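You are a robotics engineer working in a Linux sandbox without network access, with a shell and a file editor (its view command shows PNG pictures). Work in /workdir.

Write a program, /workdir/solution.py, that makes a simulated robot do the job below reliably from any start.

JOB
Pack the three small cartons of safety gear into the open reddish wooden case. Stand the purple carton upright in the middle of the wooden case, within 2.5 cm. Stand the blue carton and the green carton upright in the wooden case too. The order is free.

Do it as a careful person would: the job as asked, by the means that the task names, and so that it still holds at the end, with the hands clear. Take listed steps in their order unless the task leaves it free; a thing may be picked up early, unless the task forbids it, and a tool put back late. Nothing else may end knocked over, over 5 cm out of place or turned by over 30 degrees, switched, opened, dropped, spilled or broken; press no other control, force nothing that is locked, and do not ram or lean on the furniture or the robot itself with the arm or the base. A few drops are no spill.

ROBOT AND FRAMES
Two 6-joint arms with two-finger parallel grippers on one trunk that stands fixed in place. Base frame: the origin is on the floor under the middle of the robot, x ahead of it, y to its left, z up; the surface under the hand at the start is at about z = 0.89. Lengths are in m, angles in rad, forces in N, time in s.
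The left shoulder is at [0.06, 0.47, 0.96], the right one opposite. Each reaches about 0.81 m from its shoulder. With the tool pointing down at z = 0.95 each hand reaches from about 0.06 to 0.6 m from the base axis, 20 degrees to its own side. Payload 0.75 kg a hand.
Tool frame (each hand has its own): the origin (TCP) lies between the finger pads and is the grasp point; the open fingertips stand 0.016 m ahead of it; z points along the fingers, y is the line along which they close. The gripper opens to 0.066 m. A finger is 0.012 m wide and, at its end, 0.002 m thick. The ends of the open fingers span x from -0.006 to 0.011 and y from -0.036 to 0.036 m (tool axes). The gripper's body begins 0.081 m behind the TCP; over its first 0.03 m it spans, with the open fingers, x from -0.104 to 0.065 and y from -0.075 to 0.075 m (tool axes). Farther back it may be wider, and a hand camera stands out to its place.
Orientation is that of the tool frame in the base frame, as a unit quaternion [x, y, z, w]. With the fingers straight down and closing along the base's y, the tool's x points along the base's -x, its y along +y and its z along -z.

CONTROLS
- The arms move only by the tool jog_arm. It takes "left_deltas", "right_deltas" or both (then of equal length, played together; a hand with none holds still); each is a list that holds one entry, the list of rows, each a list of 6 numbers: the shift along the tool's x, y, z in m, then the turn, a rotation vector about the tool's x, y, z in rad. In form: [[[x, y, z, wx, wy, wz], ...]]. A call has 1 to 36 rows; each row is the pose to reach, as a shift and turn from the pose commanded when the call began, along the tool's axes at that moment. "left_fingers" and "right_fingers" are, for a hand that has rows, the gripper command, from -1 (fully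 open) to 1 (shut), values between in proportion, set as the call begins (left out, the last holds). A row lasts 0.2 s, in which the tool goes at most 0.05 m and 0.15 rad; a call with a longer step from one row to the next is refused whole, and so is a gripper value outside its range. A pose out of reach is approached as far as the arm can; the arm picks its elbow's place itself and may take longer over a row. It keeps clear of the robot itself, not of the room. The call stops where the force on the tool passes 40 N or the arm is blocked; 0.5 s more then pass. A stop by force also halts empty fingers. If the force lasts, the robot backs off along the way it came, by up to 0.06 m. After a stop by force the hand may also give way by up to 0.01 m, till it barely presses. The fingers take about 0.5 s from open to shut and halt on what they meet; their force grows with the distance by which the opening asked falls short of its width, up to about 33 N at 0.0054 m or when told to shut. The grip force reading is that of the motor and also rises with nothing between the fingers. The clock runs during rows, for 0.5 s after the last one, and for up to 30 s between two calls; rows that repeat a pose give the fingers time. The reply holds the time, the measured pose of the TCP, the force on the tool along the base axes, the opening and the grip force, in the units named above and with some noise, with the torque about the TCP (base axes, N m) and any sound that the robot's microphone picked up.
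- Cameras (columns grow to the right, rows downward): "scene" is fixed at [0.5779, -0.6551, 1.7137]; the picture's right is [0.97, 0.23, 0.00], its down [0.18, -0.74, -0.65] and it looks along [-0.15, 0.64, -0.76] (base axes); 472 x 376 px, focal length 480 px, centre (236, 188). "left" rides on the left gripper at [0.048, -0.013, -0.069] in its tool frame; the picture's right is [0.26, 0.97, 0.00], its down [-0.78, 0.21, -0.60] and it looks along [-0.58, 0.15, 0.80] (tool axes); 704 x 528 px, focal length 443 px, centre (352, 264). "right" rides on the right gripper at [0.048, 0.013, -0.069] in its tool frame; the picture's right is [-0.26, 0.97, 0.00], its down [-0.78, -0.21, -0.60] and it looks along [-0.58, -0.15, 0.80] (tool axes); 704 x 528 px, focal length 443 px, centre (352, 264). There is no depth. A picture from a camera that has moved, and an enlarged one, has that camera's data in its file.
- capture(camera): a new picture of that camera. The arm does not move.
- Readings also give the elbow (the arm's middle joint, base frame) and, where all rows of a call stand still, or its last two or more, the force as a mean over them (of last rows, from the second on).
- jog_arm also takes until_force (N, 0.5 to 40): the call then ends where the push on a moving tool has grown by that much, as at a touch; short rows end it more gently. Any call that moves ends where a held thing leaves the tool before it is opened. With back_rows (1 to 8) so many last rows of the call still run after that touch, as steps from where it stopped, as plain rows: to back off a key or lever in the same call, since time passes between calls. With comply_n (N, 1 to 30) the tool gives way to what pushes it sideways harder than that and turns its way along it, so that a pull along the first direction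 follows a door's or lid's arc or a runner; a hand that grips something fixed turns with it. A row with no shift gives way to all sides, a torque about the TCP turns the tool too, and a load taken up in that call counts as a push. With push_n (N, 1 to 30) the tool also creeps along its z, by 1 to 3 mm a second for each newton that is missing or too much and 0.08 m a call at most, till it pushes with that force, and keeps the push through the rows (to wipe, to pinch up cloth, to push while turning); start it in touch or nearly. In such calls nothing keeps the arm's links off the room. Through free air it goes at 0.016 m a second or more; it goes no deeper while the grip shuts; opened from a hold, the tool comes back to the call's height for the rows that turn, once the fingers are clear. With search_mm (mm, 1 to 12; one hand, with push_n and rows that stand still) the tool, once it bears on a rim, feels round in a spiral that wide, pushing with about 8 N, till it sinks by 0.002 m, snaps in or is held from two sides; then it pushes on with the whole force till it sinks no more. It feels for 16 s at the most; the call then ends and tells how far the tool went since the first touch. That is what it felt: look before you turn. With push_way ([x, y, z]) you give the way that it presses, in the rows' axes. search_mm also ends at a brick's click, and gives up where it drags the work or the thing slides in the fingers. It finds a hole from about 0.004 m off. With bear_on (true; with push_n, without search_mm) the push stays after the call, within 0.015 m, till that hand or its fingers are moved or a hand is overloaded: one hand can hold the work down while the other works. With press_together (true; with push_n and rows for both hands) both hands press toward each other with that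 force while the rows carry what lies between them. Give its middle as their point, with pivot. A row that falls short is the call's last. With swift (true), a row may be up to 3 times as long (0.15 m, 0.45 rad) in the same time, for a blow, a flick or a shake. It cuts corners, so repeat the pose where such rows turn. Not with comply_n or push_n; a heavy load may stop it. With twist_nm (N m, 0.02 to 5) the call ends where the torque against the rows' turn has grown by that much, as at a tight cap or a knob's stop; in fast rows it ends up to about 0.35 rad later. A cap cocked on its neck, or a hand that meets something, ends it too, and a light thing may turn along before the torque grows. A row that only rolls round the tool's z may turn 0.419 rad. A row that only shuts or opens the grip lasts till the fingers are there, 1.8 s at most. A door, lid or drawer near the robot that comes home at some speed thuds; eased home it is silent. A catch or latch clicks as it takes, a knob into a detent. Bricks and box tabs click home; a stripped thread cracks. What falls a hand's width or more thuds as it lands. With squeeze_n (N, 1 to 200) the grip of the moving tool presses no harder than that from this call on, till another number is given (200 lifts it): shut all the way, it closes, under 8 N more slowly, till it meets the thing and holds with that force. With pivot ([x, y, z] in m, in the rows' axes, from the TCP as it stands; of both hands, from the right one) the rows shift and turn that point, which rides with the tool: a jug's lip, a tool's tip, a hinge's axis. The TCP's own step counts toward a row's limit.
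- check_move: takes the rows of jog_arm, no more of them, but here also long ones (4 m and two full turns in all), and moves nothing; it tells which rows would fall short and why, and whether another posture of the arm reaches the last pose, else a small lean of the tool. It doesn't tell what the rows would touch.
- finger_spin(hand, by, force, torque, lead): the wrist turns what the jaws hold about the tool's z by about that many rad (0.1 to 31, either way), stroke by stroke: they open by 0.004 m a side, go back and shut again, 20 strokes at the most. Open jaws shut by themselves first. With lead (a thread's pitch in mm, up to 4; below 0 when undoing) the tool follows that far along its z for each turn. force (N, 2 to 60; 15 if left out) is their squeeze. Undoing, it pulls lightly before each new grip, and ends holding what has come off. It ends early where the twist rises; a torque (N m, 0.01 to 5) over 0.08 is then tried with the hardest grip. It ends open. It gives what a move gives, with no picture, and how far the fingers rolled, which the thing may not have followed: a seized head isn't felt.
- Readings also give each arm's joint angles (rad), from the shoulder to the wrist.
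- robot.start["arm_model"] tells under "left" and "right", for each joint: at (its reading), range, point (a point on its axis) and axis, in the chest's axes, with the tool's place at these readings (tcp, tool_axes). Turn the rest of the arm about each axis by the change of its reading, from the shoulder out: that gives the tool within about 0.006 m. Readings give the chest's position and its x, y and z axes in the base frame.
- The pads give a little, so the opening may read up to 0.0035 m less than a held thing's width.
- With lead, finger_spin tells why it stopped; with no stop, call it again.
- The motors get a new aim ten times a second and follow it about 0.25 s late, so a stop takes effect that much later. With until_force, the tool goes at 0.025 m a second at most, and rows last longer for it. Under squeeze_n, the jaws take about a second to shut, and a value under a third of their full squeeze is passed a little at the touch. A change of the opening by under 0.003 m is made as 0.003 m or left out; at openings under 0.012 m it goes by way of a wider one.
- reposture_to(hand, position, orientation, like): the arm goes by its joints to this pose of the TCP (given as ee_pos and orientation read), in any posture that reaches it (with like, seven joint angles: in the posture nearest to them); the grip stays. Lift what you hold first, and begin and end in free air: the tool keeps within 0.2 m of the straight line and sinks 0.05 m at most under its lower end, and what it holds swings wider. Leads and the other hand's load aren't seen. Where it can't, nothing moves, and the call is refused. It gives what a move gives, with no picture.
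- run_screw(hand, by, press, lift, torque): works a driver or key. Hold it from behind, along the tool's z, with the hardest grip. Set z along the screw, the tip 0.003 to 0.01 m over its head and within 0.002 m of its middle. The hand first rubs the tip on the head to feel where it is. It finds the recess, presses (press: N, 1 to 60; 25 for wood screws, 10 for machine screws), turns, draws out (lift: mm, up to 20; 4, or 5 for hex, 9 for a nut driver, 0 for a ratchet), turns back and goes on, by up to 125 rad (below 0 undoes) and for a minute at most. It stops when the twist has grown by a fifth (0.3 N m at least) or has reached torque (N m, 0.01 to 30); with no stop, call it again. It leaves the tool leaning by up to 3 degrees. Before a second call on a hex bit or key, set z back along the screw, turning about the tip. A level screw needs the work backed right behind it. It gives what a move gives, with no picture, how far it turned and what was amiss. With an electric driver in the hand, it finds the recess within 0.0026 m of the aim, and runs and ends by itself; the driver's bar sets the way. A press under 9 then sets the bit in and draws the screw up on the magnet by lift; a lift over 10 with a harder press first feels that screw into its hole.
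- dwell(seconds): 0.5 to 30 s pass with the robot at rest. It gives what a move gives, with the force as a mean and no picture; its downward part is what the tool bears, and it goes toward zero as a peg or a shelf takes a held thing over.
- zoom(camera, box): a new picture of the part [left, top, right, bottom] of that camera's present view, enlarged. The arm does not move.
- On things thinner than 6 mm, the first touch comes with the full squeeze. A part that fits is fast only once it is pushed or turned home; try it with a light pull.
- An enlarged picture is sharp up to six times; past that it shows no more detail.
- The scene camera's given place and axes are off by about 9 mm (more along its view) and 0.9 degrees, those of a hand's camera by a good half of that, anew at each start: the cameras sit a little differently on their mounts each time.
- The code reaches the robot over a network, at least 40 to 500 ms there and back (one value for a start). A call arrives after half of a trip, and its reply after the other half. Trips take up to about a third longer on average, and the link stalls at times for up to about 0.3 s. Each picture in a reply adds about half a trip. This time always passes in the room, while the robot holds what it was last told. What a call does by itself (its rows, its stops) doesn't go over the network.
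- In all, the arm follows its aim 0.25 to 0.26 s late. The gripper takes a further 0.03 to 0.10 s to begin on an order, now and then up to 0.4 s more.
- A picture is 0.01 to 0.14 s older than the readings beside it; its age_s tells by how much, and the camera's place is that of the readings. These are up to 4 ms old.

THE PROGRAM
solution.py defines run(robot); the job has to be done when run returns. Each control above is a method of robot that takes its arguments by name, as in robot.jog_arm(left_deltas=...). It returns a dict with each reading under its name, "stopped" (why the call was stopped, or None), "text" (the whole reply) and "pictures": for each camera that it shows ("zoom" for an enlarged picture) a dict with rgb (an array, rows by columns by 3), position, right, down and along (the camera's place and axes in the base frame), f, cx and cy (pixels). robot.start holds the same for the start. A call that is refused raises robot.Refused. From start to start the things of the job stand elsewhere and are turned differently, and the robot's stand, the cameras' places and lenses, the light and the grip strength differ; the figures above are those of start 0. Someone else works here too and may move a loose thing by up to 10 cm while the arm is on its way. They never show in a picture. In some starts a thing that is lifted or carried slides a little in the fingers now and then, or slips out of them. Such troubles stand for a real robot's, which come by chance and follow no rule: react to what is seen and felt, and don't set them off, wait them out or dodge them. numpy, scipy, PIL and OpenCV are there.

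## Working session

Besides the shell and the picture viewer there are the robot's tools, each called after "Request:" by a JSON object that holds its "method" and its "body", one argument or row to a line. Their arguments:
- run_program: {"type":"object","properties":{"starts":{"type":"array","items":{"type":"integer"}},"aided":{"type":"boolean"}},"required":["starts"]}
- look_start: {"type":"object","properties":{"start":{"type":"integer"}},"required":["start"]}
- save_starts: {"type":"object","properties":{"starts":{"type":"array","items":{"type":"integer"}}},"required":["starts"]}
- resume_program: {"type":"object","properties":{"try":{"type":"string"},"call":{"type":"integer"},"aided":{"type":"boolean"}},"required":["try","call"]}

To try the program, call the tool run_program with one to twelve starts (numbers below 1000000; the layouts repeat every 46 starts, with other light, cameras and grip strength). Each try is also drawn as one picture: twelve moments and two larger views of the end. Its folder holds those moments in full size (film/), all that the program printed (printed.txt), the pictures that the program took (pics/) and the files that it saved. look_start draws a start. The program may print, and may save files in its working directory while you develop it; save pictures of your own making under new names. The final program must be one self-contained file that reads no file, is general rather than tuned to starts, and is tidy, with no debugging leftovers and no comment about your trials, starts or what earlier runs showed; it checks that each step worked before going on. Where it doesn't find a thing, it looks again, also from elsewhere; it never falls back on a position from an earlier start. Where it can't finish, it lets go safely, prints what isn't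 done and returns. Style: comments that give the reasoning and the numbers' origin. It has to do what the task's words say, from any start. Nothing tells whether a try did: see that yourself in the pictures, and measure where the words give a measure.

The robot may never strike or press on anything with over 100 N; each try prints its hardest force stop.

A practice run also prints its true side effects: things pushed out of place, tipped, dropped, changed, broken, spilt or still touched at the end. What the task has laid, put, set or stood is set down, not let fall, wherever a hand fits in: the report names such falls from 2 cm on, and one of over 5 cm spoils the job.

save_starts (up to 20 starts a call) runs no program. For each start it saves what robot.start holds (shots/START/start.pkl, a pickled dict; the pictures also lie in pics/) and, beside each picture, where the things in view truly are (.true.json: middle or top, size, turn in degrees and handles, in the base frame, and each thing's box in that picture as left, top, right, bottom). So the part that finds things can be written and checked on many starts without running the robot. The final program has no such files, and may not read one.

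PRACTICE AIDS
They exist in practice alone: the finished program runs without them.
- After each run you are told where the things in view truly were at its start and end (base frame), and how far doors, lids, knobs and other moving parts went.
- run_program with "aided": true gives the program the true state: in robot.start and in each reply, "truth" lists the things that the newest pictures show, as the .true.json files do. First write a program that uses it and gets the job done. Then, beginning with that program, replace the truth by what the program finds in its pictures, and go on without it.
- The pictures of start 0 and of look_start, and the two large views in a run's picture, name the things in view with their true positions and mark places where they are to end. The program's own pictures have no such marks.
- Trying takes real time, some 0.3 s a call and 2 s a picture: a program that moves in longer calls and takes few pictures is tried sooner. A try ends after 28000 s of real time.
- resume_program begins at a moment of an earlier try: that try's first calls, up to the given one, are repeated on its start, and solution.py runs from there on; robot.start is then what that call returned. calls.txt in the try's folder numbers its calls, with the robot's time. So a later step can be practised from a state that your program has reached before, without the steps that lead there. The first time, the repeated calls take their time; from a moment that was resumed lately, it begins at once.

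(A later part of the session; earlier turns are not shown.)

```bash
cd /workdir && ls && ls src dev && wc -l src/* && cat dev/mk.sh dev/mkx.sh dev/drop.py dev/exp0.py
```

```text
dev
pics
runs
shots
solution.py
src
start0
dev:
a.png
a0.png
b.png
batch.py
cartcol.pkl
casecol.pkl
chroma.pkl
cmp.py
col.py
core.py
cs.py
cs2.py
cs3.py
cs4.py
cs5.py
cs6.py
cs7.py
dbg.py
drop.py
ends.py
ends027.png
ends029.png
ends034.png
exp0.py
exp1.py
exp2.py
exp3.py
exp4.py
exp5.py
exp6.py
exp7.py
exp8.py
f232.png
faces.py
fall.py
feat.py
final_v1.py
final_v2.py
final_v3.py
fing.py
fits.py
fits_true.py
fric.npy
fric.py
fric2.py
fric3.py
ghost.py
grab.py
h.png
holds.py
keys.py
kin.py
kin0.py
lag.py
lag2.py
lock.py
m0.png
m12.png
m24.png
m36.png
mk.sh
mkx.sh
mont.py
ov.py
p1.txt
p2.txt
plan_new.txt
plan_old.txt
q1.txt
q2.txt
reg.sh
replay.py
scat.py
src_v1
src_v2
src_v3
src_v4
src_v5
stops.py
strip.py
t1.py
t10.py
t11.py
t2.py
t3.py
t4.py
t5.py
t6.py
t7.py
t8.py
t9.py
tab.py
views
views_old
vis0.py
x.py
x1.py

src:
1_geometry.py
2_vision.py
3_world.py
4_plan.py
5_arm.py
6_job.py
  206 src/1_geometry.py
  333 src/2_vision.py
  359 src/3_world.py
  288 src/4_plan.py
  199 src/5_arm.py
  354 src/6_job.py
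 1739 total
#!/bin/bash
# core.py: the clean program; solution.py: with "dbg", plus the practice logging
cd /workdir; cat src/[0-9]_*.py > dev/core.py
if [ "$1" = dbg ]; then cat dev/core.py dev/dbg.py $2 > solution.py; elif [ "$1" = clean ]; then cp dev/core.py solution.py; fi
#!/bin/bash
cd /workdir; cat src/[0-9]_*.py > dev/core.py; cat dev/core.py dev/dbg.py dev/exp0.py $1 > solution.py; python -c "import ast;ast.parse(open('/workdir/solution.py').read())"


# ---- test only: the program itself lets one carton fall, to practise the recovery
D = {'n': 0, 'rng': None}
_fetch0, _nudge0 = Job.fetch, Job.nudge


def _dfetch(self, move):
    _fetch0(self, move)
    if D['rng'] is None:
        D['rng'] = np.random.default_rng(int(self.robot.start['pictures']['scene']['rgb'].sum())); D['victim'] = D['rng'].integers(3)
    arm = self.arms[move.grip.hand]
    if not arm.load(): return
    D['n'] += 1
    if D['n'] == D['victim'] + 1:
        P = arm.pose(); a = D['rng'].choice([-1, 1]) * 28 * DEG; y = yaw_of(P)
        arm.follow(between(P, shift(P[:3, 3] - [0, 0, .02]) @ turn('z', y) @ turn('x', a) @ turn('z', -y) @ shift(-P[:3, 3]) @ P), CAREFUL)
        arm.fingers(JAWS); arm.jog([arm.aim] * 4)
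        raise Setback('TEST DROP ' + move.name)


def _dnudge(self, n):
    print('NUDGE', 'drag' if n.openings[0] < .03 else 'roll', n.hand, 'cost %.1f lean %.0f' % (n.cost, lean_of(n.way[0]) / DEG), (n.motion[0][:2, 3] * 1e3).round(), (n.motion[-1] - n.motion[0])[:2, 3] * 1e3)
    _nudge0(self, n)
    print('after', (self.world.pose(n.name) - n.motion[-1])[:3, 3] * 1e3, 'votes %.1f' % self.world.votes[n.name])


Job.fetch, Job.nudge = _dfetch, _dnudge


# ================================================================ experiment harness (not final)
def resume_job(robot):
    st = dict(robot.start); st['pictures'] = {c: robot.capture(camera=c)['pictures'][c] for c in ('scene', 'left', 'right')}
    robot.start = st
    for n in CARTONS: pass
    old = World.__init__
    def init(s, start):
        old(s, start)
        for n in CARTONS: s.lying[n] = 0.9
    World.__init__ = init
    job = Job(robot)
    return job


def truth_line(tag):
    r = LOG[-1][2]
    print(tag, [(NAMES[x['name']], x['centre'], x['yaw'], x['tilt']) for x in r.get('truth') or [] if x['name'] in NAMES and 'centre' in x and x.get('tilt', 0) > 2])
```

```bash
cd /workdir && cat src/6_job.py
```

```text
# ------------------------------------------------------------------------------- the job

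def vantage(point, heading, lean):
    """Hand pose, well above the cartons, that has a point in the part of the picture
    which the fingers leave free: about 22 degrees ahead of the fingers' direction."""
    pose = hand_pose([*point[:2], CLEAR + 0.045], heading, lean)
    eye = apply(pose, np.array([[0.048, 0, -0.069]]))[0]
    back = (eye[2] - point[2]) * np.tan(lean + 22 * DEG) - norm(eye[:2] - point[:2])
    return shift(-back * np.array([np.cos(heading), np.sin(heading), 0])) @ pose


class Job:
    def __init__(self, robot):
        self.robot = robot
        self.world = World(robot.start)
        self.arms = {hand: Arm(robot, self.world, hand) for hand in SIDE}
        self.frame = Picture(robot.start["pictures"]["scene"])
        self.places = {name: [] for name in CARTONS}    # where each has stood on the bench
        self.origin = None                              # the pose from which the last was taken
        self.failures = []                              # the moves that have ended in a setback
        for camera in ("scene", *SIDE):
            self.world.observe(camera, robot.start["pictures"][camera])

    # ---- looking

    def look(self, camera):
        return self.world.observe(camera, self.robot.capture(camera=camera)["pictures"][camera])

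    def look_closely(self, points, margin):
        """Enlarge the part of the scene picture round these points."""
        seen = apply(inv(self.world.camera("scene")), np.array(points))
        pixels, pad = self.frame.project(seen), margin * self.frame.f / seen[:, 2:]
        size = [self.frame.width, self.frame.height]
        low, high = np.clip((pixels - pad).min(0), 0, size), np.clip((pixels + pad).max(0), 0, size)
        if (high - low).min() < 30:
            return []
        reply = self.robot.zoom(camera="scene", box=[int(edge) for edge in (*low, *high)])
        return self.world.observe("scene", reply["pictures"]["zoom"])

    def look_around(self):
        """The scene camera on all things, with room for one that has been moved by 0.1."""
        if self.world.missing():
            return self.look("scene")
        return self.look_closely([self.world.pose(name)[:3, 3] for name in THINGS], 0.17)

    def confirm(self, name, seen):
        if self.world.missing():
            raise Setback("a thing is gone from its place")
        if name not in seen:
            self.world.doubt(name)
            raise Setback(f"the {name} one is not to be seen where it was")

    def park(self, hand, facing=None):
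        arm, pose = self.arms[hand], parked(hand, facing)
        if distance(arm.pose(), pose) > 0.03:
            arm.travel(pose)
        if not arm.load() and self.world.opening[hand] < JAWS - 0.002:
            arm.fingers(JAWS)

    def survey(self):
        """Look from both parked hands and the scene, then from ever more places over the
        bench, until every thing that is not in a hand has been seen, and of a fallen carton
        also which end is its top."""
        world, seen = self.world, []

        def unseen():
            return [name for name in THINGS if name in world.missing()
                    or name not in seen and not world.holder[name]]

        def wanted():
            return unseen() + [name for name in world.fallen() if not world.votes[name]]

        for hand in SIDE:
            if not self.arms[hand].load():
                self.park(hand)
        seen += self.look("left") + self.look("right") + self.look_around()
        for y in (0, 0.3, -0.3):
            if unseen():
                seen += self.look_closely([[0.3, y, RIM], [0.7, y, RIM]], 0.17)
        for hand, side in SIDE.items():
            if not wanted() or self.arms[hand].load():
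                continue
            self.park(OTHER[hand])
            spots = [world.pose(name)[:2, 3] for name in wanted() if name in world.known()]
            spots += [(x, y * side) for x, y in ((0.4, 0.15), (0.35, -0.05), (0.65, 0.05), (0.65, 0.3), (0.4, 0.4))]
            for x, y in spots:
                if wanted() and y * side > -0.15:
                    out = [x, y] - SHOULDER[hand][:2]
                    lean = np.clip(2 * (norm(out) - 0.45), 0, 0.6)
                    self.arms[hand].travel(vantage(np.array([x, y, RIM]), np.arctan2(out[1], out[0]), lean))
                    seen += self.look(hand)
            self.park(hand)
        for name in unseen():
            world.forget(name)
        if world.missing():
            raise Setback("not found: " + ", ".join(world.missing()))

    # ---- judging

    def packed(self, name, tolerance=MIDDLE):
        poses = self.world.standing()
        if name not in poses or "case" not in poses:
            return False
        return (poses[name][2, 2] > 0.95 and in_case(poses["case"], poses[name][:3, 3])
                and (name != "purple" or norm((poses[name] - poses["case"])[:2, 3]) < tolerance))

    def todo(self):
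        # The pictures are good to a few mm, so the purple carton is put right from 7 mm short
        # of the tolerance on.
        return [name for name in CARTONS if not self.packed(name, MIDDLE - 0.007)]

    def cost(self, name, grip, spot):
        return Stances(spot[None], [grip]).costs(self.world.standing(but=name))[0, 0]

    def opening_for(self, name, tool):
        """The widest opening that leaves as much room outside the fingers as between them."""
        for opening in (JAWS, 0.060, 0.055, 0.050):
            balls = gripper_balls(opening)[:12]
            if all(gaps(apply(tool, balls[:, :3]), other, pose).min() > (opening - CARTON[1]) / 2
                   for other, pose in self.world.standing(but=name).items()):
                break
        return opening

    # ---- handling

    def fetch(self, move):
        """Take a carton. It is looked at from above, then over it, then between the fingers,
        since the estimate sharpens on the way and someone may move it meanwhile."""
        name, grip, world = move.name, move.grip, self.world
        arm = self.arms[grip.hand]
        allowed = self.cost(name, grip, move.source) * 1.5 + 4

        def grasp():
            if world.missing():
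                raise Setback("a thing is gone from its place")
            world.face(name, move.source)
            if self.cost(name, grip, world.pose(name)) > allowed:
                raise Setback(f"the way to the {name} carton is not as planned")
            return world.pose(name) @ grip.pose

        self.park(OTHER[grip.hand])
        tool = grasp()
        arm.travel(vantage(move.source[:3, 3], yaw_of(tool), lean_of(tool) / 3))
        arm.fingers(JAWS)
        self.confirm(name, self.look_around() + self.look(grip.hand))
        for _ in range(3):
            tool = grasp()
            arm.travel(tool)
            seen = self.look_around() + self.look(grip.hand)
            if distance(tool, grasp()) < 0.01:
                break
        else:
            raise Setback(f"the {name} carton's place stays uncertain")
        # From higher up, the camera of a leaning hand looks past the carton.
        arm.lower(shift([0, 0, CARTON[2] / 2 - grip.pose[2, 3] + 0.035]) @ grasp())
        self.confirm(name, seen + self.look(grip.hand))
        if distance(tool, grasp()) > 0.02:
            raise Setback(f"the {name} carton is not under the fingers")
        tool = grasp()
        arm.fingers(self.opening_for(name, tool))
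        arm.lower(tool)
        self.look(grip.hand)
        if distance(tool, grasp()) > 0.015:
            raise Setback(f"the {name} carton is not between the fingers")
        arm.settle(grasp(), 0.004)
        arm.fingers(0)
        if not arm.gripping():
            raise Setback(f"the fingers did not get the {name} carton")
        self.origin = world.pose(name)
        on_bench = not in_case(world.pose("case"), self.origin[:3, 3])
        if on_bench:
            self.places[name].append(self.origin[:2, 3])
        world.hold(name, grip.hand)
        arm.rise()
        self.check_hold(arm)
        held = Grip(grip.hand, inv(world.local(name)), 0)
        slid = norm((held.pose - grip.pose)[:3, 3])
        if on_bench and slid > 0.015:
            print(f"The {name} carton has slid by {slid:.3f} m; it is set down to be taken anew.")
            # It may hang by the very fingertips, so it goes straight back down if there is room.
            if self.cost(name, held, self.origin) < allowed + DETOUR:
                self.set_down(arm, self.origin @ held.pose)
            else:
                self.step([])

    def check_hold(self, arm):
        """Whether the carton is still in the fingers, and how it now sits in them; its own
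        hand's camera comes last, being too close to see it whole. Returns what was seen."""
        name, watcher = arm.load(), OTHER[arm.hand]
        self.world.allow_slide(name)
        seen = self.look(watcher) + self.look_around() + self.look(arm.hand)
        if self.world.hang_sigma(name) > 0.006:
            middle = self.world.pose(name)[:3, 3]
            self.park(watcher, facing=middle)
            seen += self.look(watcher) + self.look_closely([middle], 0.12)
        if not arm.gripping():
            raise Setback(f"the {name} carton has left the fingers")
        if self.world.missing():
            raise Setback("a thing is gone from its place")
        return seen

    def deliver(self, move):
        """Stand the held carton on its spot, which goes with the case as that is seen anew."""
        name, world = move.name, self.world
        arm = self.arms[move.grip.hand]
        allowed = min(self.cost(name, move.grip, move.target), HOPELESS) * 1.5 + 4
        in_frame = inv(world.pose("case")) @ move.target
        packing = in_case(world.pose("case"), move.target[:3, 3])

        def release():
            spot = move.target
            if packing:
                world.face("case", move.target @ inv(in_frame))
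                spot = world.pose("case") @ in_frame
            grip = Grip(arm.hand, inv(world.local(name)), 0)
            if self.cost(name, grip, spot) > allowed:
                raise Setback(f"the way to the {name} carton's spot is not as planned")
            return spot @ grip.pose

        for _ in range(4):
            tool = release()
            arm.travel(tool)
            self.confirm("case", self.check_hold(arm))
            if distance(tool, release()) < 0.015:
                break
        else:
            raise Setback(f"the {name} carton's spot stays uncertain")
        arm.lower(shift([0, 0, 0.025]) @ release())
        self.check_hold(arm)
        if norm((tool - release())[:2, 3]) > 0.02:
            raise Setback(f"the {name} carton is not over its spot")
        self.set_down(arm, release())
        arm.travel(vantage(world.pose(name)[:3, 3], yaw_of(arm.pose()), lean_of(arm.pose()) / 2))
        self.confirm(name, self.look_around() + self.look(arm.hand))

    def set_down(self, arm, tool):
        """Lower the hand to about this pose, and let go only once the carton is felt to stand."""
        name = arm.load()
        arm.lower(shift([0, 0, 0.012]) @ tool)
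        height = arm.touch_down(tool)
        if abs(height) > 0.02 or not arm.gripping():
            raise Setback(f"the {name} carton does not meet the ground where it should")
        pose = self.world.pose(name)
        arm.follow(shift([[0, 0, height - 0.002]]) @ tool, GENTLE, learn=False)     # press no more
        arm.fingers(self.opening_for(name, arm.pose()))
        self.world.rest(name, pose, RESTING * [0.15, 0.15, 1, 1, 1, 0.15])

    def nudge(self, nudge):
        """Drag or roll a flat carton. The planned way goes along with the sharpening estimate."""
        name, world, arm = nudge.name, self.world, self.arms[nudge.hand]

        def drift():
            if world.missing() or distance(world.pose(name), nudge.motion[0]) > 0.015:
                raise Setback(f"the {name} carton does not lie as planned")
            return world.pose(name) @ inv(nudge.motion[0])

        print(f"The {name} carton lies flat; it is moved with the fingertips.")
        self.park(OTHER[arm.hand])
        first = nudge.way[0]
        arm.travel(vantage(nudge.motion[0, :3, 3], yaw_of(first), lean_of(first) / 3))
        arm.fingers(JAWS)
        self.confirm(name, self.look_around() + self.look(arm.hand))
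        arm.travel(drift() @ first)
        arm.lower(shift([0, 0, 0.03]) @ drift() @ first)
        self.look(arm.hand)
        way, end = drift() @ nudge.way, drift() @ nudge.motion[-1]
        arm.fingers(nudge.openings[0])
        arm.lower(way[0])
        arm.settle(way[0], 0.002)
        arm.follow(between(*way[:2]), GENTLE, learn=False)
        # The few N that it takes leave no room for an error in height, so the top is felt for.
        height = arm.touch_down(shift([0, 0, -0.005]) @ way[1])
        if abs(height) > 0.01:
            raise Setback(f"the fingertips do not meet the {name} carton where they should")
        way = shift([0, 0, height]) @ way
        arm.follow(way[2:3], GENTLE, learn=False)
        arm.fingers(nudge.openings[1], squeeze=2)       # just keeps the fingertips in touch
        world.rest(name, end, RESTING / 2)
        for start, pose in zip(way[2:], way[3:]):
            arm.follow(between(start, pose), GENTLE, learn=False)
            if distance(arm.pose(), pose) > PRESS + 0.007:
                raise Setback(f"the {name} carton does not go along with the fingertips")
        self.get_clear()
        self.survey()

    def get_clear(self):
        """Raise both hands over the things; a hand that has lost its carton opens first."""
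        for arm in self.arms.values():
            if arm.load() and not arm.gripping():
                self.world.forget(arm.load())
            if not arm.load() and self.world.opening[arm.hand] < 0.048:
                arm.fingers(0.055)
            arm.rise()

    def step(self, todo):
        """Make the next move of the plan; returns whether there was one."""
        world = self.world
        move = Planner(world, self.places, self.failures).first_move(todo)
        for name in world.fallen():
            if abs(world.pose(name)[2, 1]) > 0.9 and not any(world.holder.values()):
                # Where there is little room for it, the other cartons are cleared away first.
                nudge = plan_nudge(name, world.pose(name), world.standing(but=name))
                if nudge.cost < (2 * DETOUR if move else HOPELESS):
                    self.nudge(nudge)
                    return True
        try:
            if move:
                (self.deliver if world.holder[move.name] else self.fetch)(move)
        except Setback:
            self.failures.append(move)
            raise
        return bool(move)

    def pack(self):
        """Six steps do the job, eight with a stop on the way; the rest are for setbacks. Only
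        a look from the parked hands says that the job is done, or that nothing more can be."""
        unsure = True
        for _ in range(40):
            try:
                self.get_clear()
                if unsure:
                    self.survey()
                moved = self.step(self.todo())
                if unsure and not moved:
                    return
                unsure = not moved
            except Setback as setback:
                print("Trying anew:", setback)
                unsure = True

    def withdraw(self):
        """Put what is still held back where it came from, and take both hands away."""
        for _ in range(3):
            try:
                self.get_clear()
                for arm in self.arms.values():
                    if arm.load():
                        tool = self.origin @ inv(self.world.local(arm.load()))
                        arm.travel(tool)
                        self.set_down(arm, tool)
                for hand in SIDE:
                    self.park(hand)
                return
            except Setback as setback:
                print("Trying anew:", setback)


def run(robot):
    job = Job(robot)
    job.pack()
    job.withdraw()
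    left_over = [name for name in CARTONS if not job.packed(name)]
    print("Not done: " + ", ".join(left_over) + " not packed." if left_over else "All cartons are packed.")
```

```bash
cd /workdir && cat src/3_world.py
```

```text
# -------------------------------------------------------------------------- the estimate

# The three ways in which a carton can rest: upright, on its narrow side and flat.
POSTURES = (np.eye(4), turn("y", np.pi / 2), turn("x", np.pi / 2))
# Sigmas of a thing's pose, along and about the base's axes: one that rests somewhere near ...
RESTING = np.array([0.03, 0.03, 0.0005, 0.003, 0.003, 20 * DEG])
# ... and, in the tool's axes, one between the pads, which fix y and the turns about x and z.
HELD = np.array([0.004, 0.001, 0.004, 1 * DEG, 6 * DEG, 1 * DEG])
SLIDE = 0.015       # sigma of a slide in the fingers; three or four of them take a carton out
# The cameras' sigmas are the stated ones. The stated 2 to 6 degrees of the hand arise mostly
# in the three small joints of the wrist.
SCENE = np.array([0.007, 0.007, 0.011] + [0.7 * DEG] * 3)
MOUNT = np.array([0.004, 0.004, 0.006] + [0.4 * DEG] * 3)
JOINTS = np.array([0.9, 0.9, 1.0, 2.2, 2.2, 2.5]) * DEG


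class World:
    """Kalman filter over the things' poses and the robot's errors, six numbers to a block.

    A thing's block is a small step about its middle, along the axes of the base or of the
    hand that holds it. "play" is what constant joint errors leave unexplained of a hand's
    pose; it starts afresh with each picture.
    """

    def __init__(self, start):
        blocks = ["scene", "play", *THINGS] + [(kind, hand) for kind in ("joints", "mount") for hand in SIDE]
        self.slot = {block: slice(6 * k, 6 * k + 6) for k, block in enumerate(blocks)}
        self.mean = np.zeros(6 * len(blocks))
        self.spread = np.zeros((len(self.mean),) * 2)
        self.anchor = dict.fromkeys(THINGS)
        self.holder = dict.fromkeys(THINGS)
        self.lying = dict.fromkeys(THINGS, 0)       # odds that a thing lies rather than stands
        self.votes = dict.fromkeys(THINGS, 0)       # how well it is known which end is its top
        self.calibrated = dict.fromkeys(SIDE, False)
        self.given = {camera: self.stated_pose(shot) for camera, shot in start["pictures"].items()}
        self.red = {camera: red_gain(shot["rgb"]) for camera, shot in start["pictures"].items()}
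        self.joints, self.opening = {}, {}
        self.read(start)
        self.reset("scene", SCENE)
        for hand in SIDE:
            self.given[hand] = inv(forward(hand, self.joints[hand])) @ self.given[hand]
            self.reset(("mount", hand), MOUNT)
            self.reset(("joints", hand), JOINTS)

    @staticmethod
    def stated_pose(shot):
        pose = shift(shot["position"])
        pose[:3, :3] = Rotation.from_matrix(np.c_[shot["right"], shot["down"], shot["along"]]).as_matrix()
        return pose

    def read(self, reply):
        for hand in SIDE:
            if hand + "_joint angles" in reply:
                self.joints[hand] = joints_of(hand, reply)
                self.opening[hand] = reply[hand + "_opening"]

    def reset(self, block, sigmas):
        slot = self.slot[block]
        self.mean[slot] = 0
        self.spread[slot, :] = self.spread[:, slot] = 0
        self.loosen(block, sigmas)

    def loosen(self, block, sigmas):
        slot = self.slot[block]
        self.spread[slot, slot] += np.diag(np.square(sigmas))

    def block(self, block, state=None):
        return (self.mean if state is None else state)[..., self.slot[block]]

    def tool(self, hand, state=None):
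        """Where the hand truly is."""
        return forward(hand, self.joints[hand] + self.block(("joints", hand), state))

    def camera(self, camera, state=None):
        if camera == "scene":
            return self.given[camera] @ to_pose(self.block("scene", state))
        return (self.tool(camera, state) @ to_pose(self.block("play", state)) @ self.given[camera]
                @ to_pose(self.block(("mount", camera), state)))

    def local(self, name, state=None):
        """A thing's pose in the frame of the base, or of the hand that holds it."""
        middle = self.anchor[name][:3, 3]
        return shift(middle) @ to_pose(self.block(name, state)) @ shift(-middle) @ self.anchor[name]

    def pose(self, name, state=None):
        if self.holder[name] is None:
            return self.local(name, state)
        return (self.tool(self.holder[name], state) @ to_pose(self.block("play", state))
                @ self.local(name, state))

    def known(self):
        return [name for name in THINGS if self.anchor[name] is not None]

    def missing(self):
        return [name for name in THINGS if self.anchor[name] is None]

    def standing(self, but=None):
        return {name: self.pose(name) for name in self.known() if name != but and not self.holder[name]}

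    def fallen(self):
        return [name for name, pose in self.standing().items() if pose[2, 2] < 0.5]

    def view(self, camera, name, state=None):
        if name == "fingers":
            return inv(self.given[camera] @ to_pose(self.block(("mount", camera), state)))
        return inv(self.camera(camera, state)) @ self.pose(name, state)

    def linearise(self, camera, name, state):
        """A thing's view, and how that changes with the state."""
        view = self.view(camera, name, state)
        nudged = self.view(camera, name, state + 1e-5 * np.eye(len(state)))
        return view, to_step(inv(view) @ nudged).T / 1e-5

    def expect(self, camera, name, slack=0):
        view, slope = self.linearise(camera, name, self.mean)
        return view, slope @ (self.spread + slack) @ slope.T + 1e-8 * np.eye(6)

    def absorb(self, camera, name, picture, fit):
        """Iterated Kalman update with the edges of a fit."""
        stiffness, pull = fit.match.normal_equations(picture, fit.view)
        state = self.mean
        for _ in range(3):
            view, slope = self.linearise(camera, name, state)
            gain = self.spread @ slope.T @ inv(np.eye(6) + stiffness @ slope @ self.spread @ slope.T)
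            off = to_step(inv(fit.view) @ view) - slope @ (state - self.mean)
            state = self.mean - gain @ (pull + stiffness @ off)
        self.mean = state
        self.spread = self.spread - gain @ stiffness @ slope @ self.spread
        self.spread = (self.spread + self.spread.T) / 2

    def rest(self, name, pose, sigmas=RESTING):
        """Take a thing to rest at about this pose, squarely on the bench or the case's floor."""
        pose = pose.copy()
        axis = np.abs(pose[2, :3]).argmax()
        lean = np.cross(pose[:3, axis] * np.sign(pose[2, axis]), [0, 0, 1])
        spin = Rotation.from_rotvec(lean * np.arcsin(min(norm(lean), 1)) / (norm(lean) + 1e-12))
        pose[:3, :3] = spin.as_matrix() @ pose[:3, :3]
        packed = name != "case" and "case" in self.known() and in_case(self.pose("case"), pose[:3, 3])
        pose[2, 3] = (FLOOR if packed else BENCH) + half_height(pose, SIZE[name])
        self.anchor[name], self.holder[name] = pose, None
        self.reset(name, sigmas)

    def hold(self, name, hand):
        """Take a carton to be gripped: the pads have centred it and squared it to themselves."""
        pose = inv(self.tool(hand)) @ self.pose(name)
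        pose[:3, :3] = Rotation.align_vectors([[0, np.sign(pose[1, 1]), 0]],
                                              [pose[:3, 1]])[0].as_matrix() @ pose[:3, :3]
        pose[1, 3] = 0
        self.anchor[name], self.holder[name], self.lying[name] = pose, hand, 0
        self.reset(name, HELD)

    def allow_slide(self, name):
        """A carton that has been lifted or carried may have slid down and turned."""
        self.loosen(name, HELD * [1, 0.3, 1, 0.3, 1, 0.3])
        down = np.r_[SLIDE * self.tool(self.holder[name])[2, :3], 0, 0, 0]
        self.spread[self.slot[name], self.slot[name]] += np.outer(down, down)

    def hang_sigma(self, name):
        """How unsure it is how far down a held carton hangs."""
        up = np.r_[self.tool(self.holder[name])[2, :3], 0, 0, 0]
        return np.sqrt(up @ self.spread[self.slot[name], self.slot[name]] @ up)

    def face(self, name, like):
        """A carton looks the same after half a turn: name its axes to match this pose."""
        self.anchor[name] = max(self.anchor[name] @ HALF_TURNS,
                                key=lambda pose: np.trace(pose[:3, :3].T @ like[:3, :3]))

    def forget(self, name):
        """From above, upright and on the narrow side look much alike, so history decides: a
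        carton that was dropped may well lie, one that is missed perhaps, and no other."""
        if name != "case":
            self.lying[name] = 1 if self.holder[name] else max(self.lying[name], 0.75)
        self.anchor[name] = self.holder[name] = None

    def doubt(self, name):
        """A thing that was not seen where it should be may have been nudged."""
        self.loosen(name, RESTING / 3)

    def slack(self):
        """The spread to add to an estimate that proves too sure of itself: half of the first
        doubt about the scene camera and the joints, and a nudge to each standing thing."""
        sigmas = np.zeros(len(self.mean))
        sigmas[self.slot["scene"]] = SCENE / 2
        for hand in SIDE:
            sigmas[self.slot["joints", hand]] = JOINTS / 2
        for name in self.standing():
            sigmas[self.slot[name]] = RESTING / 3
        return np.diag(sigmas ** 2)

    def screens(self, camera, name):
        """The boxes that may hide part of a thing from this camera."""
        boxes = []
        for other in self.known():
            if other != name:
                view = self.view(camera, other)
                boxes += case_walls(view) if other == "case" else [(view, CARTON)]
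        return [(view, size + 0.003) for view, size in boxes]

    def prepare(self, camera, shot, shrink):
        picture = Picture(shot, shrink, self.red[camera])
        if camera != "scene":
            picture.hide_fingers(self.view(camera, "fingers"), self.opening[camera],
                                 1 + (4 if self.calibrated[camera] else 24) // shrink)
        picture.sort_colours({name: self.view(camera, name) for name in self.known()})
        return picture

    def observe(self, camera, shot):
        """Bring the estimate up to date with a picture; returns the things that it confirms."""
        self.reset("play", [0.001] * 3 + [0.2 * DEG] * 3)
        if camera != "scene":
            # The joints' errors drift a little with posture and load.
            self.loosen(("joints", camera), np.array([0.03, 0.04, 0.05, 0.12, 0.12, 0.12]) * DEG)
            self.calibrate(camera, Picture(shot))
        prepared = functools.cache(lambda shrink: self.prepare(camera, shot, shrink))
        picture, seen = prepared(1), []
        order = sorted(THINGS, key=lambda name: -picture.masks[name].sum())
        if any(self.contradicts(camera, name, picture) for name in self.standing()):
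            self.spread += self.slack()
        for name in order:
            if name in self.known():
                # Close up, a pixel would be finer than the cartons are true to their shape.
                away = norm(np.maximum(np.abs(eye_of(self.view(camera, name))) - SIZE[name] / 2, 0))
                shrink = 1 if name == "case" or away > 0.12 else 2 if away > 0.06 else 4
                if self.follow(camera, name, prepared(shrink)):
                    seen.append(name)
        for name in order:
            if name not in seen and not self.holder[name]:
                if self.search(camera, name, picture):
                    seen.append(name)
                elif name in self.known() and self.vacated(camera, name, picture):
                    self.forget(name)
        for name in self.fallen():
            if name in seen:
                self.find_top(camera, name, picture)
        self.mean[self.slot["play"]] = 0
        return seen

    def calibrate(self, hand, picture):
        """The open fingers' outline tells how the camera sits on the hand."""
        if not self.calibrated[hand] and self.opening[hand] > JAWS - 0.002:
            fit = picture.fit_fingers(*self.expect(hand, "fingers"), JAWS)
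            if fit and fit.agree > 0.8 and fit.surprise < 30:
                self.absorb(hand, "fingers", picture, fit)
                self.calibrated[hand] = True

    def contradicts(self, camera, name, picture):
        """Whether much of a thing's outline fits well only where the estimate rules it out.
        One poor fit can bring that about, and the filter would never get over it by itself."""
        if picture.masks[name].sum() < 40:
            return False
        screens = self.screens(camera, name)
        near = picture.fit(name, *self.expect(camera, name), screens)
        if near and near.agree > 0.8 and near.surprise < 25:
            return False
        far = picture.fit(name, *self.expect(camera, name, self.slack()), screens)
        if not far or far.agree < 0.8 or far.whole < 0.4 or far.clash > 0.12 or far.surprise > 25:
            return False
        return not near or near.surprise >= 25 or near.whole < 0.75 * far.whole

    def follow(self, camera, name, picture):
        """Look for a thing where it is expected. Chance exceeds a surprise of 25 (six degrees
        of freedom) less than once in a thousand times; beyond that the thing has moved."""
        if picture.masks[name].sum() < 40:
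            return False
        fit = picture.fit(name, *self.expect(camera, name), self.screens(camera, name))
        if not fit or fit.surprise > 25 or fit.agree < 0.6 or fit.clash > 0.15:
            return False
        # The less a pose was expected, the more of the outline has to speak for it.
        if fit.whole < 0.1 + 0.015 * fit.surprise:
            return False
        self.absorb(camera, name, picture, fit)
        return True

    def search(self, camera, name, picture):
        """Look for a thing wherever its colour shows on the bench. A new pose is taken only
        if much of the outline is seen and no other pose explains the picture as well."""
        eye = self.camera(camera)
        labels, stats, centres = picture.blobs[name]
        # Colour that the thing does not explain, if it is where it was thought to be.
        stray = picture.masks[name].copy()
        if name in self.known():
            stray &= cv2.dilate(picture.fill_box(self.view(camera, name), SIZE[name]), np.ones((7, 7))) == 0
        before = self.anchor[name], self.mean.copy(), self.spread.copy()
        sigmas = RESTING * ([2, 2, 1, 1, 1, 1] if name == "case" else [1, 1, 8, 1, 1, 1])
        spots = []
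        for blob in 1 + np.argsort(-stats[1:, cv2.CC_STAT_AREA])[:4]:
            ray = eye[:3, :3] @ np.r_[(centres[blob] - picture.centre) / picture.f, 1]
            depth = (BENCH + 0.05 - eye[2, 3]) / min(ray[2], -1e-3)
            spot = eye[:3, 3] + depth * ray
            # It must show at least half as much as the smallest face.
            area = stats[blob, cv2.CC_STAT_AREA] * (depth / picture.f) ** 2
            if (self.plausible(name, spot) and area > np.sort(SIZE[name])[:2].prod() / 2
                    and stray[labels == blob].mean() > 0.1):
                spots.append(spot)
        fits = []
        for posture in POSTURES if self.lying[name] else POSTURES[:1]:
            odds = 1 if posture is POSTURES[0] else self.lying[name]
            for spot, yaw in itertools.product(spots, np.arange(4) * np.pi / 4):
                self.rest(name, shift(spot) @ turn("z", yaw) @ posture, sigmas)
                fit = picture.fit(name, *self.expect(camera, name), self.screens(camera, name))
                if fit and fit.surprise < 30 and fit.clash < 0.12:
                    fits.append((odds * fit.agree * np.sqrt(fit.whole) - fit.clash, fit))
        self.anchor[name], self.mean, self.spread = before
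        if not fits:
            return False
        merit, best = max(fits, key=lambda entry: entry[0])
        rival = max((other for other, fit in fits if self.differ(fit.view, best.view)), default=0)
        if best.agree < 0.7 or best.whole < 0.4 or rival > 0.9 * merit:
            return False
        self.rest(name, eye @ best.view)
        self.absorb(camera, name, picture, best)
        self.votes[name] = 0
        return True

    def find_top(self, camera, name, picture):
        """Tell the ends of a lying carton apart: the top has a white label, the base is plain.
        The end that faces the camera has a say as far as it faces it squarely."""
        view = self.view(camera, name)
        eye = eye_of(view)
        squarely = (abs(eye[2]) - CARTON[2] / 2) / norm(eye)
        patch = np.linspace(-0.7, 0.7, 7)
        points = apply(view, np.array(list(itertools.product(patch, patch, [np.sign(eye[2])])))
                       * (CARTON / 2 - [BORDER, BORDER, 0]))
        pixels = picture.project(points)
        pixels = pixels[picture.inside(pixels) & ~picture.at(picture.hidden, pixels)
                        & ~blocked(points, self.screens(camera, name))]
        if squarely < 0.2 or len(pixels) < 20:
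            return
        colours = picture.at(picture.soft, pixels)
        plain = tint(colours, name) > 0
        white = ~plain & (colours.max(-1) > 50)     # darker still, it may be the base in shade
        self.votes[name] += squarely * np.sign(eye[2]) * (int(white.mean() > 0.5) - int(plain.mean() > 0.8))
        if self.votes[name] < 0:
            self.anchor[name], self.votes[name] = self.anchor[name] @ turn("x", np.pi), -self.votes[name]

    def plausible(self, name, spot):
        """In the arms' range, and not much over the stated 0.1 from where the thing was."""
        if name in self.known():
            return norm((spot - self.pose(name)[:3, 3])[:2]) < 0.2
        return 0.15 < spot[0] < 0.95 and abs(spot[1]) < 0.6

    @staticmethod
    def differ(one, other):
        """Whether two poses of a box differ by more than noise and the box's symmetry."""
        between = inv(one) @ other
        return norm(between[:3, 3]) > 0.03 or np.abs(np.diag(between)[:3]).min() < np.cos(20 * DEG)

    def vacated(self, camera, name, picture):
        """Whether the picture shows bare wood where the thing was thought to be."""
        inner = np.array(list(itertools.product(np.linspace(-0.4, 0.4, 5), repeat=3))) * SIZE[name]
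        points = apply(self.view(camera, name), inner)
        pixels = picture.project(points)
        pixels = pixels[(points[:, 2] > 0.02) & picture.inside(pixels)
                        & ~blocked(points, self.screens(camera, name))]
        bare = picture.wood if name == "case" else picture.wood | picture.masks["case"]
        count, own = picture.at(bare, pixels).sum(), picture.at(picture.masks[name], pixels).sum()
        return count > 25 and count > 0.6 * len(pixels) and own < 0.1 * count
```

```bash
cd /workdir && cat src/4_plan.py
```

```text
# ------------------------------------------------------------------------------ planning
# Costs are in one rough unit of risk: 1 is a gap of 15 mm, about three times the error
# that is left of a hand's place; beyond HOPELESS a move is not made.

HOPELESS = 60
DETOUR = 7              # setting a carton down on the way, to take it anew
MIDDLE = 0.025          # the job's tolerance for the purple carton

Grip = namedtuple("Grip", "hand pose cost")     # pose: the hand in the upright carton's frame
Move = namedtuple("Move", "name grip source target")

# Straight down and central is the safest grip. What counts most is the room for a slide: how
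# far the fingertips reach down from the carton's top. The deepest grip leaves 15 mm between
# the carton and the gripper's body. Leaning the hand adds up to 0.19 of reach, but lowers
# the camera towards the rim, which only a shallower grip makes up for.
GRIPS = [Grip(hand, hand_pose([-back, 0, CARTON[2] / 2 - depth], 0, lean * DEG),
              (lean / 50) ** 2 + back / 0.02 + np.exp(4 - (depth + 0.016 * np.cos(lean * DEG)) / SLIDE))
         for hand in SIDE for lean in (0, 15, 30, 40, 50, 60, 75)
         for depth in (0.052, 0.046, 0.04, 0.033, 0.026, 0.018) for back in (0, 0.015)]

# The carton's outline in plan, as balls at a height that meets both walls and cartons.
FOOTPRINT = np.array([(x, 0, -0.02, 0.02) for x in (-0.0175, 0, 0.0175)]
                     + [(x, y, -0.02, 0) for x in (-0.0375, 0.0375) for y in (-0.02, 0.02)])


def parked(hand, facing=None):
    """Near its own shoulder, out of the other arm's way, with the camera on the work."""
    place = np.array([0.28, 0.38 * SIDE[hand], 1.15])
    x, y, _ = ([0.55, 0, RIM] if facing is None else facing) - place
    return hand_pose(place, np.arctan2(y, x), 35 * DEG)


def gaps(points, name, pose):
    """Distance from points to a carton or to the case's walls; below zero inside them."""
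    local = np.abs(apply(inv(pose), points))
    if name == "case":
        ring = (local[..., :2] - (CASE[:2] - WALL) / 2).max(-1)
        out = np.stack([np.abs(ring) - WALL / 2, local[..., 2] - CASE[2] / 2], -1)
    else:
        out = local - CARTON / 2
    return norm(np.maximum(out, 0), axis=-1) + np.minimum(out.max(-1), 0)


def risk(gap):
    return np.exp(np.minimum((0.015 - gap) / 0.005, 20))


def strain(hand, tool):
    """Cost of a pose for the arm, which needs room for corrections and for the way up."""
    room = np.minimum(*(joint_room(inverse(hand, shift([0, 0, up]) @ tool)) for up in (0, 0.04)))
    apart = norm(tool[..., :3, 3] - parked(OTHER[hand])[:3, 3], axis=-1)
    return (np.exp((norm(wrist_of(hand, tool), axis=-1) - REACH + 0.006) / 0.004)
            + 6 * np.exp(-room / (4 * DEG)) + np.exp((0.24 - apart) / 0.015))


class Stances:
    """The cost of each grip on a carton at each spot. Taking it there and leaving it there
    are the same movement, so one table serves for both."""

    def __init__(self, spots, grips, extra=0):
        self.spots = spots
        hand = gripper_balls(0.056)
        self.radii = np.r_[hand[:, 3], FOOTPRINT[:, 3], FOOTPRINT[:, 3]]
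        self.plain = np.full((len(spots), len(grips)), np.inf)
        balls = []
        for k, grip in enumerate(grips):
            tool = spots @ grip.pose
            cost = strain(grip.hand, tool) + extra
            fine = cost < HOPELESS
            body, foot = apply(tool[fine], hand[:, :3]), apply(spots[fine], FOOTPRINT[:, :3])
            self.plain[fine, k] = cost[fine] + risk((body[..., 2] - hand[:, 3]).min(-1) - BENCH)
            # At the end of its reach the hand leans as it rises, and the carton's base swings out.
            high = shift([0, 0, CARTON[2]]) @ tool[fine]
            base = apply(inv(grip.pose), np.array([[0, 0, -CARTON[2] / 2]]))
            swung = apply(within_reach(grip.hand, high), base) - apply(high, base)
            balls.append(np.concatenate([body, foot, foot + swung], 1))
        self.balls = np.concatenate(balls)
        self.risks = {}

    def costs(self, obstacles):
        table = self.plain.T.copy()
        fine = np.isfinite(table)
        for name, pose in obstacles.items():
            key = name == "case", pose.tobytes()
            if key not in self.risks:
                self.risks[key] = risk((gaps(self.balls, name, pose) - self.radii).min(-1))
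            table[fine] += self.risks[key]
        return table.T


def spots_at(places, frame, height, count):
    """Upright cartons at these places of a frame, each at so many headings."""
    yaws = turn("z", np.arange(count) * 2 * np.pi / count)
    spots = (frame @ shift(np.c_[places, np.zeros(len(places))])[:, None] @ yaws).reshape(-1, 4, 4)
    spots[:, 2, 3] = height + CARTON[2] / 2
    return spots


def goal_stances(name, case, grips):
    if name == "purple":
        # Where the middle is hard to reach, half of the tolerance may be spent.
        ring = np.arange(8) * np.pi / 4
        places = np.r_[[[0, 0]], np.c_[np.cos(ring), np.sin(ring)] * MIDDLE / 2]
        return Stances(spots_at(places, case, FLOOR, 24), grips, np.repeat([0] + [5] * 8, 24))
    # The others go along the walls, 6 to 30 mm from them, and leave the middle free.
    grid = itertools.product(np.arange(-6, 7) * 0.01, np.arange(-10, 11) * 0.01)
    spots = spots_at([place for place in grid if norm(place) > 0.058], case, FLOOR, 24)
    corners = apply(inv(case) @ spots, EDGE_FROM * CARTON)[..., :2]
    room = (CASE[:2] / 2 - WALL - np.abs(corners)).min((1, 2))
    return Stances(spots[(room > 0.006) & (room < 0.03)], grips)


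def bench_stances(case, places, grips):
    """Spots for a stop on the way: where cartons stand or stood, and between there and the case."""
    corners = apply(case, EDGE_FROM * CASE)[:, :2]
    hull = cv2.convexHull(np.array([*places, *corners], np.float32))
    grid = itertools.product(np.arange(0.2, 0.8, 0.035), np.arange(-0.6, 0.6, 0.035))
    places = [place for place in [*places, *grid]
              if cv2.pointPolygonTest(hull, tuple(map(float, place)), True) > -0.001
              and not in_case(case, [*place, BENCH])]
    return Stances(spots_at(places, np.eye(4), BENCH, 12), grips)


class Planner:
    """Searches the orders and a few spots for each carton, since one that stands in the
    case may bar the hand's way to the next, and one on the bench the way to its neighbour."""

    def __init__(self, world, places, failures):
        self.poses, self.places, self.failures = world.standing(), places, failures
        self.middles = {name: world.pose(name)[:3, 3] for name in CARTONS}
        self.held = next((name for name in CARTONS if world.holder[name]), None)
        self.grips, self.price = GRIPS, np.array([grip.cost for grip in GRIPS])
        if self.held:
            # The grip that a hand has is one more in the tables, but not one to choose.
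            self.grips = GRIPS + [Grip(world.holder[self.held], inv(world.local(self.held)), 0)]
            self.price = np.r_[self.price, np.inf]
        self.sources = {name: Stances(pose @ HALF_TURNS, self.grips)
                        for name, pose in self.poses.items() if name != "case"}
        middle, sides = (goal_stances(name, self.poses["case"], self.grips) for name in CARTONS[:2])
        self.goals = {"purple": middle, "blue": sides, "green": sides}

    def bench(self):
        places = sum(self.places.values(), [self.poses[name][:2, 3] for name in self.sources])
        return bench_stances(self.poses["case"], places, self.grips)

    def carry(self, name):
        """A short way to a stop gives the carton less time to slip."""
        return norm(self.bench.spots[:, :3, 3] - self.middles[name], axis=1, keepdims=True) / 0.2

    def grudge(self, name):
        """Each move that went wrong makes its arm and lean dearer, so that others get tried."""
        failed = [move.grip for move in self.failures if move.name == name]
        return np.array([sum(grip.hand == other.hand and abs(lean_of(grip.pose) - lean_of(other.pose)) < 0.1
                             for other in failed) for grip in self.grips])

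    def options(self, name, poses):
        """Up to eight (cost, first move, final spot), the spots some way apart."""
        others = {other: pose for other, pose in poses.items() if other != name}
        if name == self.held:
            take = np.where(np.isinf(self.price), 0, np.inf)[None]
        else:
            take = self.sources[name].costs(others) + self.price + self.grudge(name)
        leave = self.goals[name].costs(others) + self.grudge(name)
        total = leave + take.min(0)
        # A further stop for the same carton is dearer, since the last one did not help, but
        # never so dear that the carton is given up.
        stop, detour = None, DETOUR * np.clip(len(self.places[name]), 1, 2) ** 2
        if total.min() > detour + 3:
            bench = self.bench.costs({other: pose for other, pose in others.items()
                                      if pose is self.poses.get(other)})
            first = bench + take.min(0) + detour + self.carry(name)
            # The second grip may come from either end: six of the twelve headings further on.
            turned = np.roll(bench.reshape(-1, 12, len(self.grips)), 6, 1).reshape(bench.shape)
            both = first.min(1)[:, None] + np.minimum(bench, turned) + self.price
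            if (both + leave.min(0)).min() < total.min():
                stop = (both + leave.min(0)).min(1).argmin()
                total = leave + both[stop]
        spots, found = self.goals[name].spots, []
        while len(found) < 8 and total.min() < np.inf:
            spot, k = np.unravel_index(total.argmin(), total.shape)
            cost, target = total[spot, k], spots[spot]
            if stop is not None:
                k, target = first[stop].argmin(), self.bench.spots[stop]
            source = None if name == self.held else self.sources[name].spots[take[:, k].argmin()]
            found.append((cost, Move(name, self.grips[k], source, target), spots[spot]))
            total[norm(spots[:, :2, 3] - spots[spot, :2, 3], axis=1) < 0.025] = np.inf
        return found

    def search(self, poses, todo, limit=np.inf):
        """(cost, first move) of the cheapest way to pack these cartons for under the limit.
        A carton that cannot be packed counts as hopeless, and the others still go in."""
        best = min(HOPELESS * len(todo), limit), None
        names = [self.held] if self.held in todo else todo
        choices = [option for name in names for option in self.options(name, poses)]
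        for cost, move, final in sorted(choices, key=lambda option: option[0]):
            if cost < min(best[0], HOPELESS):
                rest = [name for name in todo if name != move.name]
                cost += self.search({**poses, move.name: final}, rest, best[0] - cost)[0]
                if cost < best[0] - 1e-6:
                    best = cost, move
        return best

    def first_move(self, todo):
        """The next move; a held carton that has no way into the case goes back on the bench."""
        move = self.search(self.poses, todo)[1]
        if self.held and not move:
            stop = (self.bench.costs(self.poses) + 5 * self.carry(self.held))[:, -1].argmin()
            return Move(self.held, self.grips[-1], None, self.bench.spots[stop])
        return move


# A carton that lies flat offers the jaws no side that fits. It is rolled onto its narrow side
# with the fingertips, and first drawn to where there is room for that. A nudge's way is the
# hand's poses: near the carton, 5 mm over its top, pressing on it and moving it, and off it
# again. Its motion is the carton's poses. Both are first laid out in a frame at the carton's
# middle, with x along its length and z up.
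Nudge = namedtuple("Nudge", "name hand way motion openings cost")
FINGERTIPS = shift([0.0027, 0, 0.0164])     # the point between them
PRESS = 0.006       # aiming this far into a carton presses on it with about 3 N


def ways_along(frames, headings, leans):
    return np.array([frames @ hand_pose(np.zeros(3), heading * DEG, lean * DEG) @ inv(FINGERTIPS)
                     for heading in headings for lean in leans])


def roll(end):
    """One fingertip pushes against the carton's side, the other presses on its top. With the
    far lower edge on the bench that makes three points, which need little friction to hold."""
    width, thickness, _ = CARTON
    slant = 17 * DEG        # puts the lower fingertip halfway down the side
    tips = shift([0, width - JAWS / 2 * np.cos(slant), thickness - JAWS / 2 * np.sin(slant)]) @ turn("x", -slant)
    edge = end @ shift([0, -width / 2, -thickness / 2])
    # The carton balances at 62 degrees, and from 72 it sinks onto its side by itself. Towards
    # there the hand presses less and less, so that it could not pierce one that stayed flat.
    turning = (shift(np.linspace([0, -0.008, -PRESS], [0, -0.014, -0.001], 7))
               @ turn("x", np.linspace(0, 72 * DEG, 7)))
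    frames = np.array([shift([0, 0.01, 0.005]), shift([0, -0.008, 0.005]), *turning,
                       shift([0, -0.015, 0.02]) @ turning[-1]])
    motion = shift(np.linspace([0, 0, 0], [0, -0.012, 0], 7)) @ turn("x", np.linspace(0, 90 * DEG, 7))
    return (ways_along(edge @ frames @ tips, (0, 180), (-30, -15, 0, 15, 30, 45)),
            edge @ motion @ inv(edge), (JAWS, JAWS - 0.008))


def drag(by):
    """The fingertips press on the middle of the top, where they hold better than the bench."""
    path = np.linspace([0, 0, 0], [*by, 0], 7)
    frames = shift(np.r_[[[0, 0, 0.005]] * 2, path - [0, 0, PRESS], [[*by, 0.02]]] + [0, 0, CARTON[1] / 2])
    return ways_along(frames, range(0, 360, 45), (0, 25, 45)), shift(path), (0.02, 0.02)


def best_nudge(name, pose, others, ways, motion, openings):
    """The best arm and way for this motion of a flat carton, among the other things."""
    frame = shift(pose[:3, 3]) @ turn("z", np.arctan2(pose[1, 2], pose[0, 2]))
    ways, motion = frame @ ways, frame @ motion @ inv(frame) @ pose
    balls = gripper_balls(openings[0])
    body = apply(ways, balls[:, :3])
    corners = apply(motion, np.r_[EDGE_FROM, (EDGE_FROM + EDGE_TO) / 2] * CARTON)
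    ground = pose[2, 3] - CARTON[1] / 2
    # The fingertips work near the ground on purpose. The bench's edge is 0.2 ahead of the robot.
    costs = risk((body[..., 2] - balls[:, 3]).min((1, 2)) - ground + 0.005) + risk(motion[-1, 0, 3] - 0.26)
    for other, place in others.items():
        costs += risk((gaps(body, other, place) - balls[:, 3]).min((1, 2)))
        # The carton may already touch a thing: only the room that it loses counts.
        room = gaps(corners, other, place).min(-1)
        costs += risk(room[1:].min() + max(0.015 - room[0], 0))
    return min((Nudge(name, hand, way, motion, openings, cost) for hand in SIDE
                for way, cost in zip(ways, costs + strain(hand, ways).max(1))), key=lambda nudge: nudge.cost)


def plan_nudge(name, pose, others):
    """The roll, or else the drag after which the roll is safest."""
    rolls = [roll(end) for end in HALF_TURNS]

    def best_roll(pose):
        return min((best_nudge(name, pose, others, *choice) for choice in rolls), key=lambda nudge: nudge.cost)

    best = best_roll(pose)
    for far, angle in itertools.product((0.04, 0.08, 0.12, 0.16), np.arange(12) * 30 * DEG):
        trouble = DETOUR + far / 0.05
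        if trouble < best.cost:
            first = best_nudge(name, pose, others, *drag(far * np.array([np.cos(angle), np.sin(angle)])))
            if first.cost + trouble < best.cost:
                cost = first.cost + trouble + best_roll(first.motion[-1]).cost
                best = first._replace(cost=cost) if cost < best.cost else best
    return best
```

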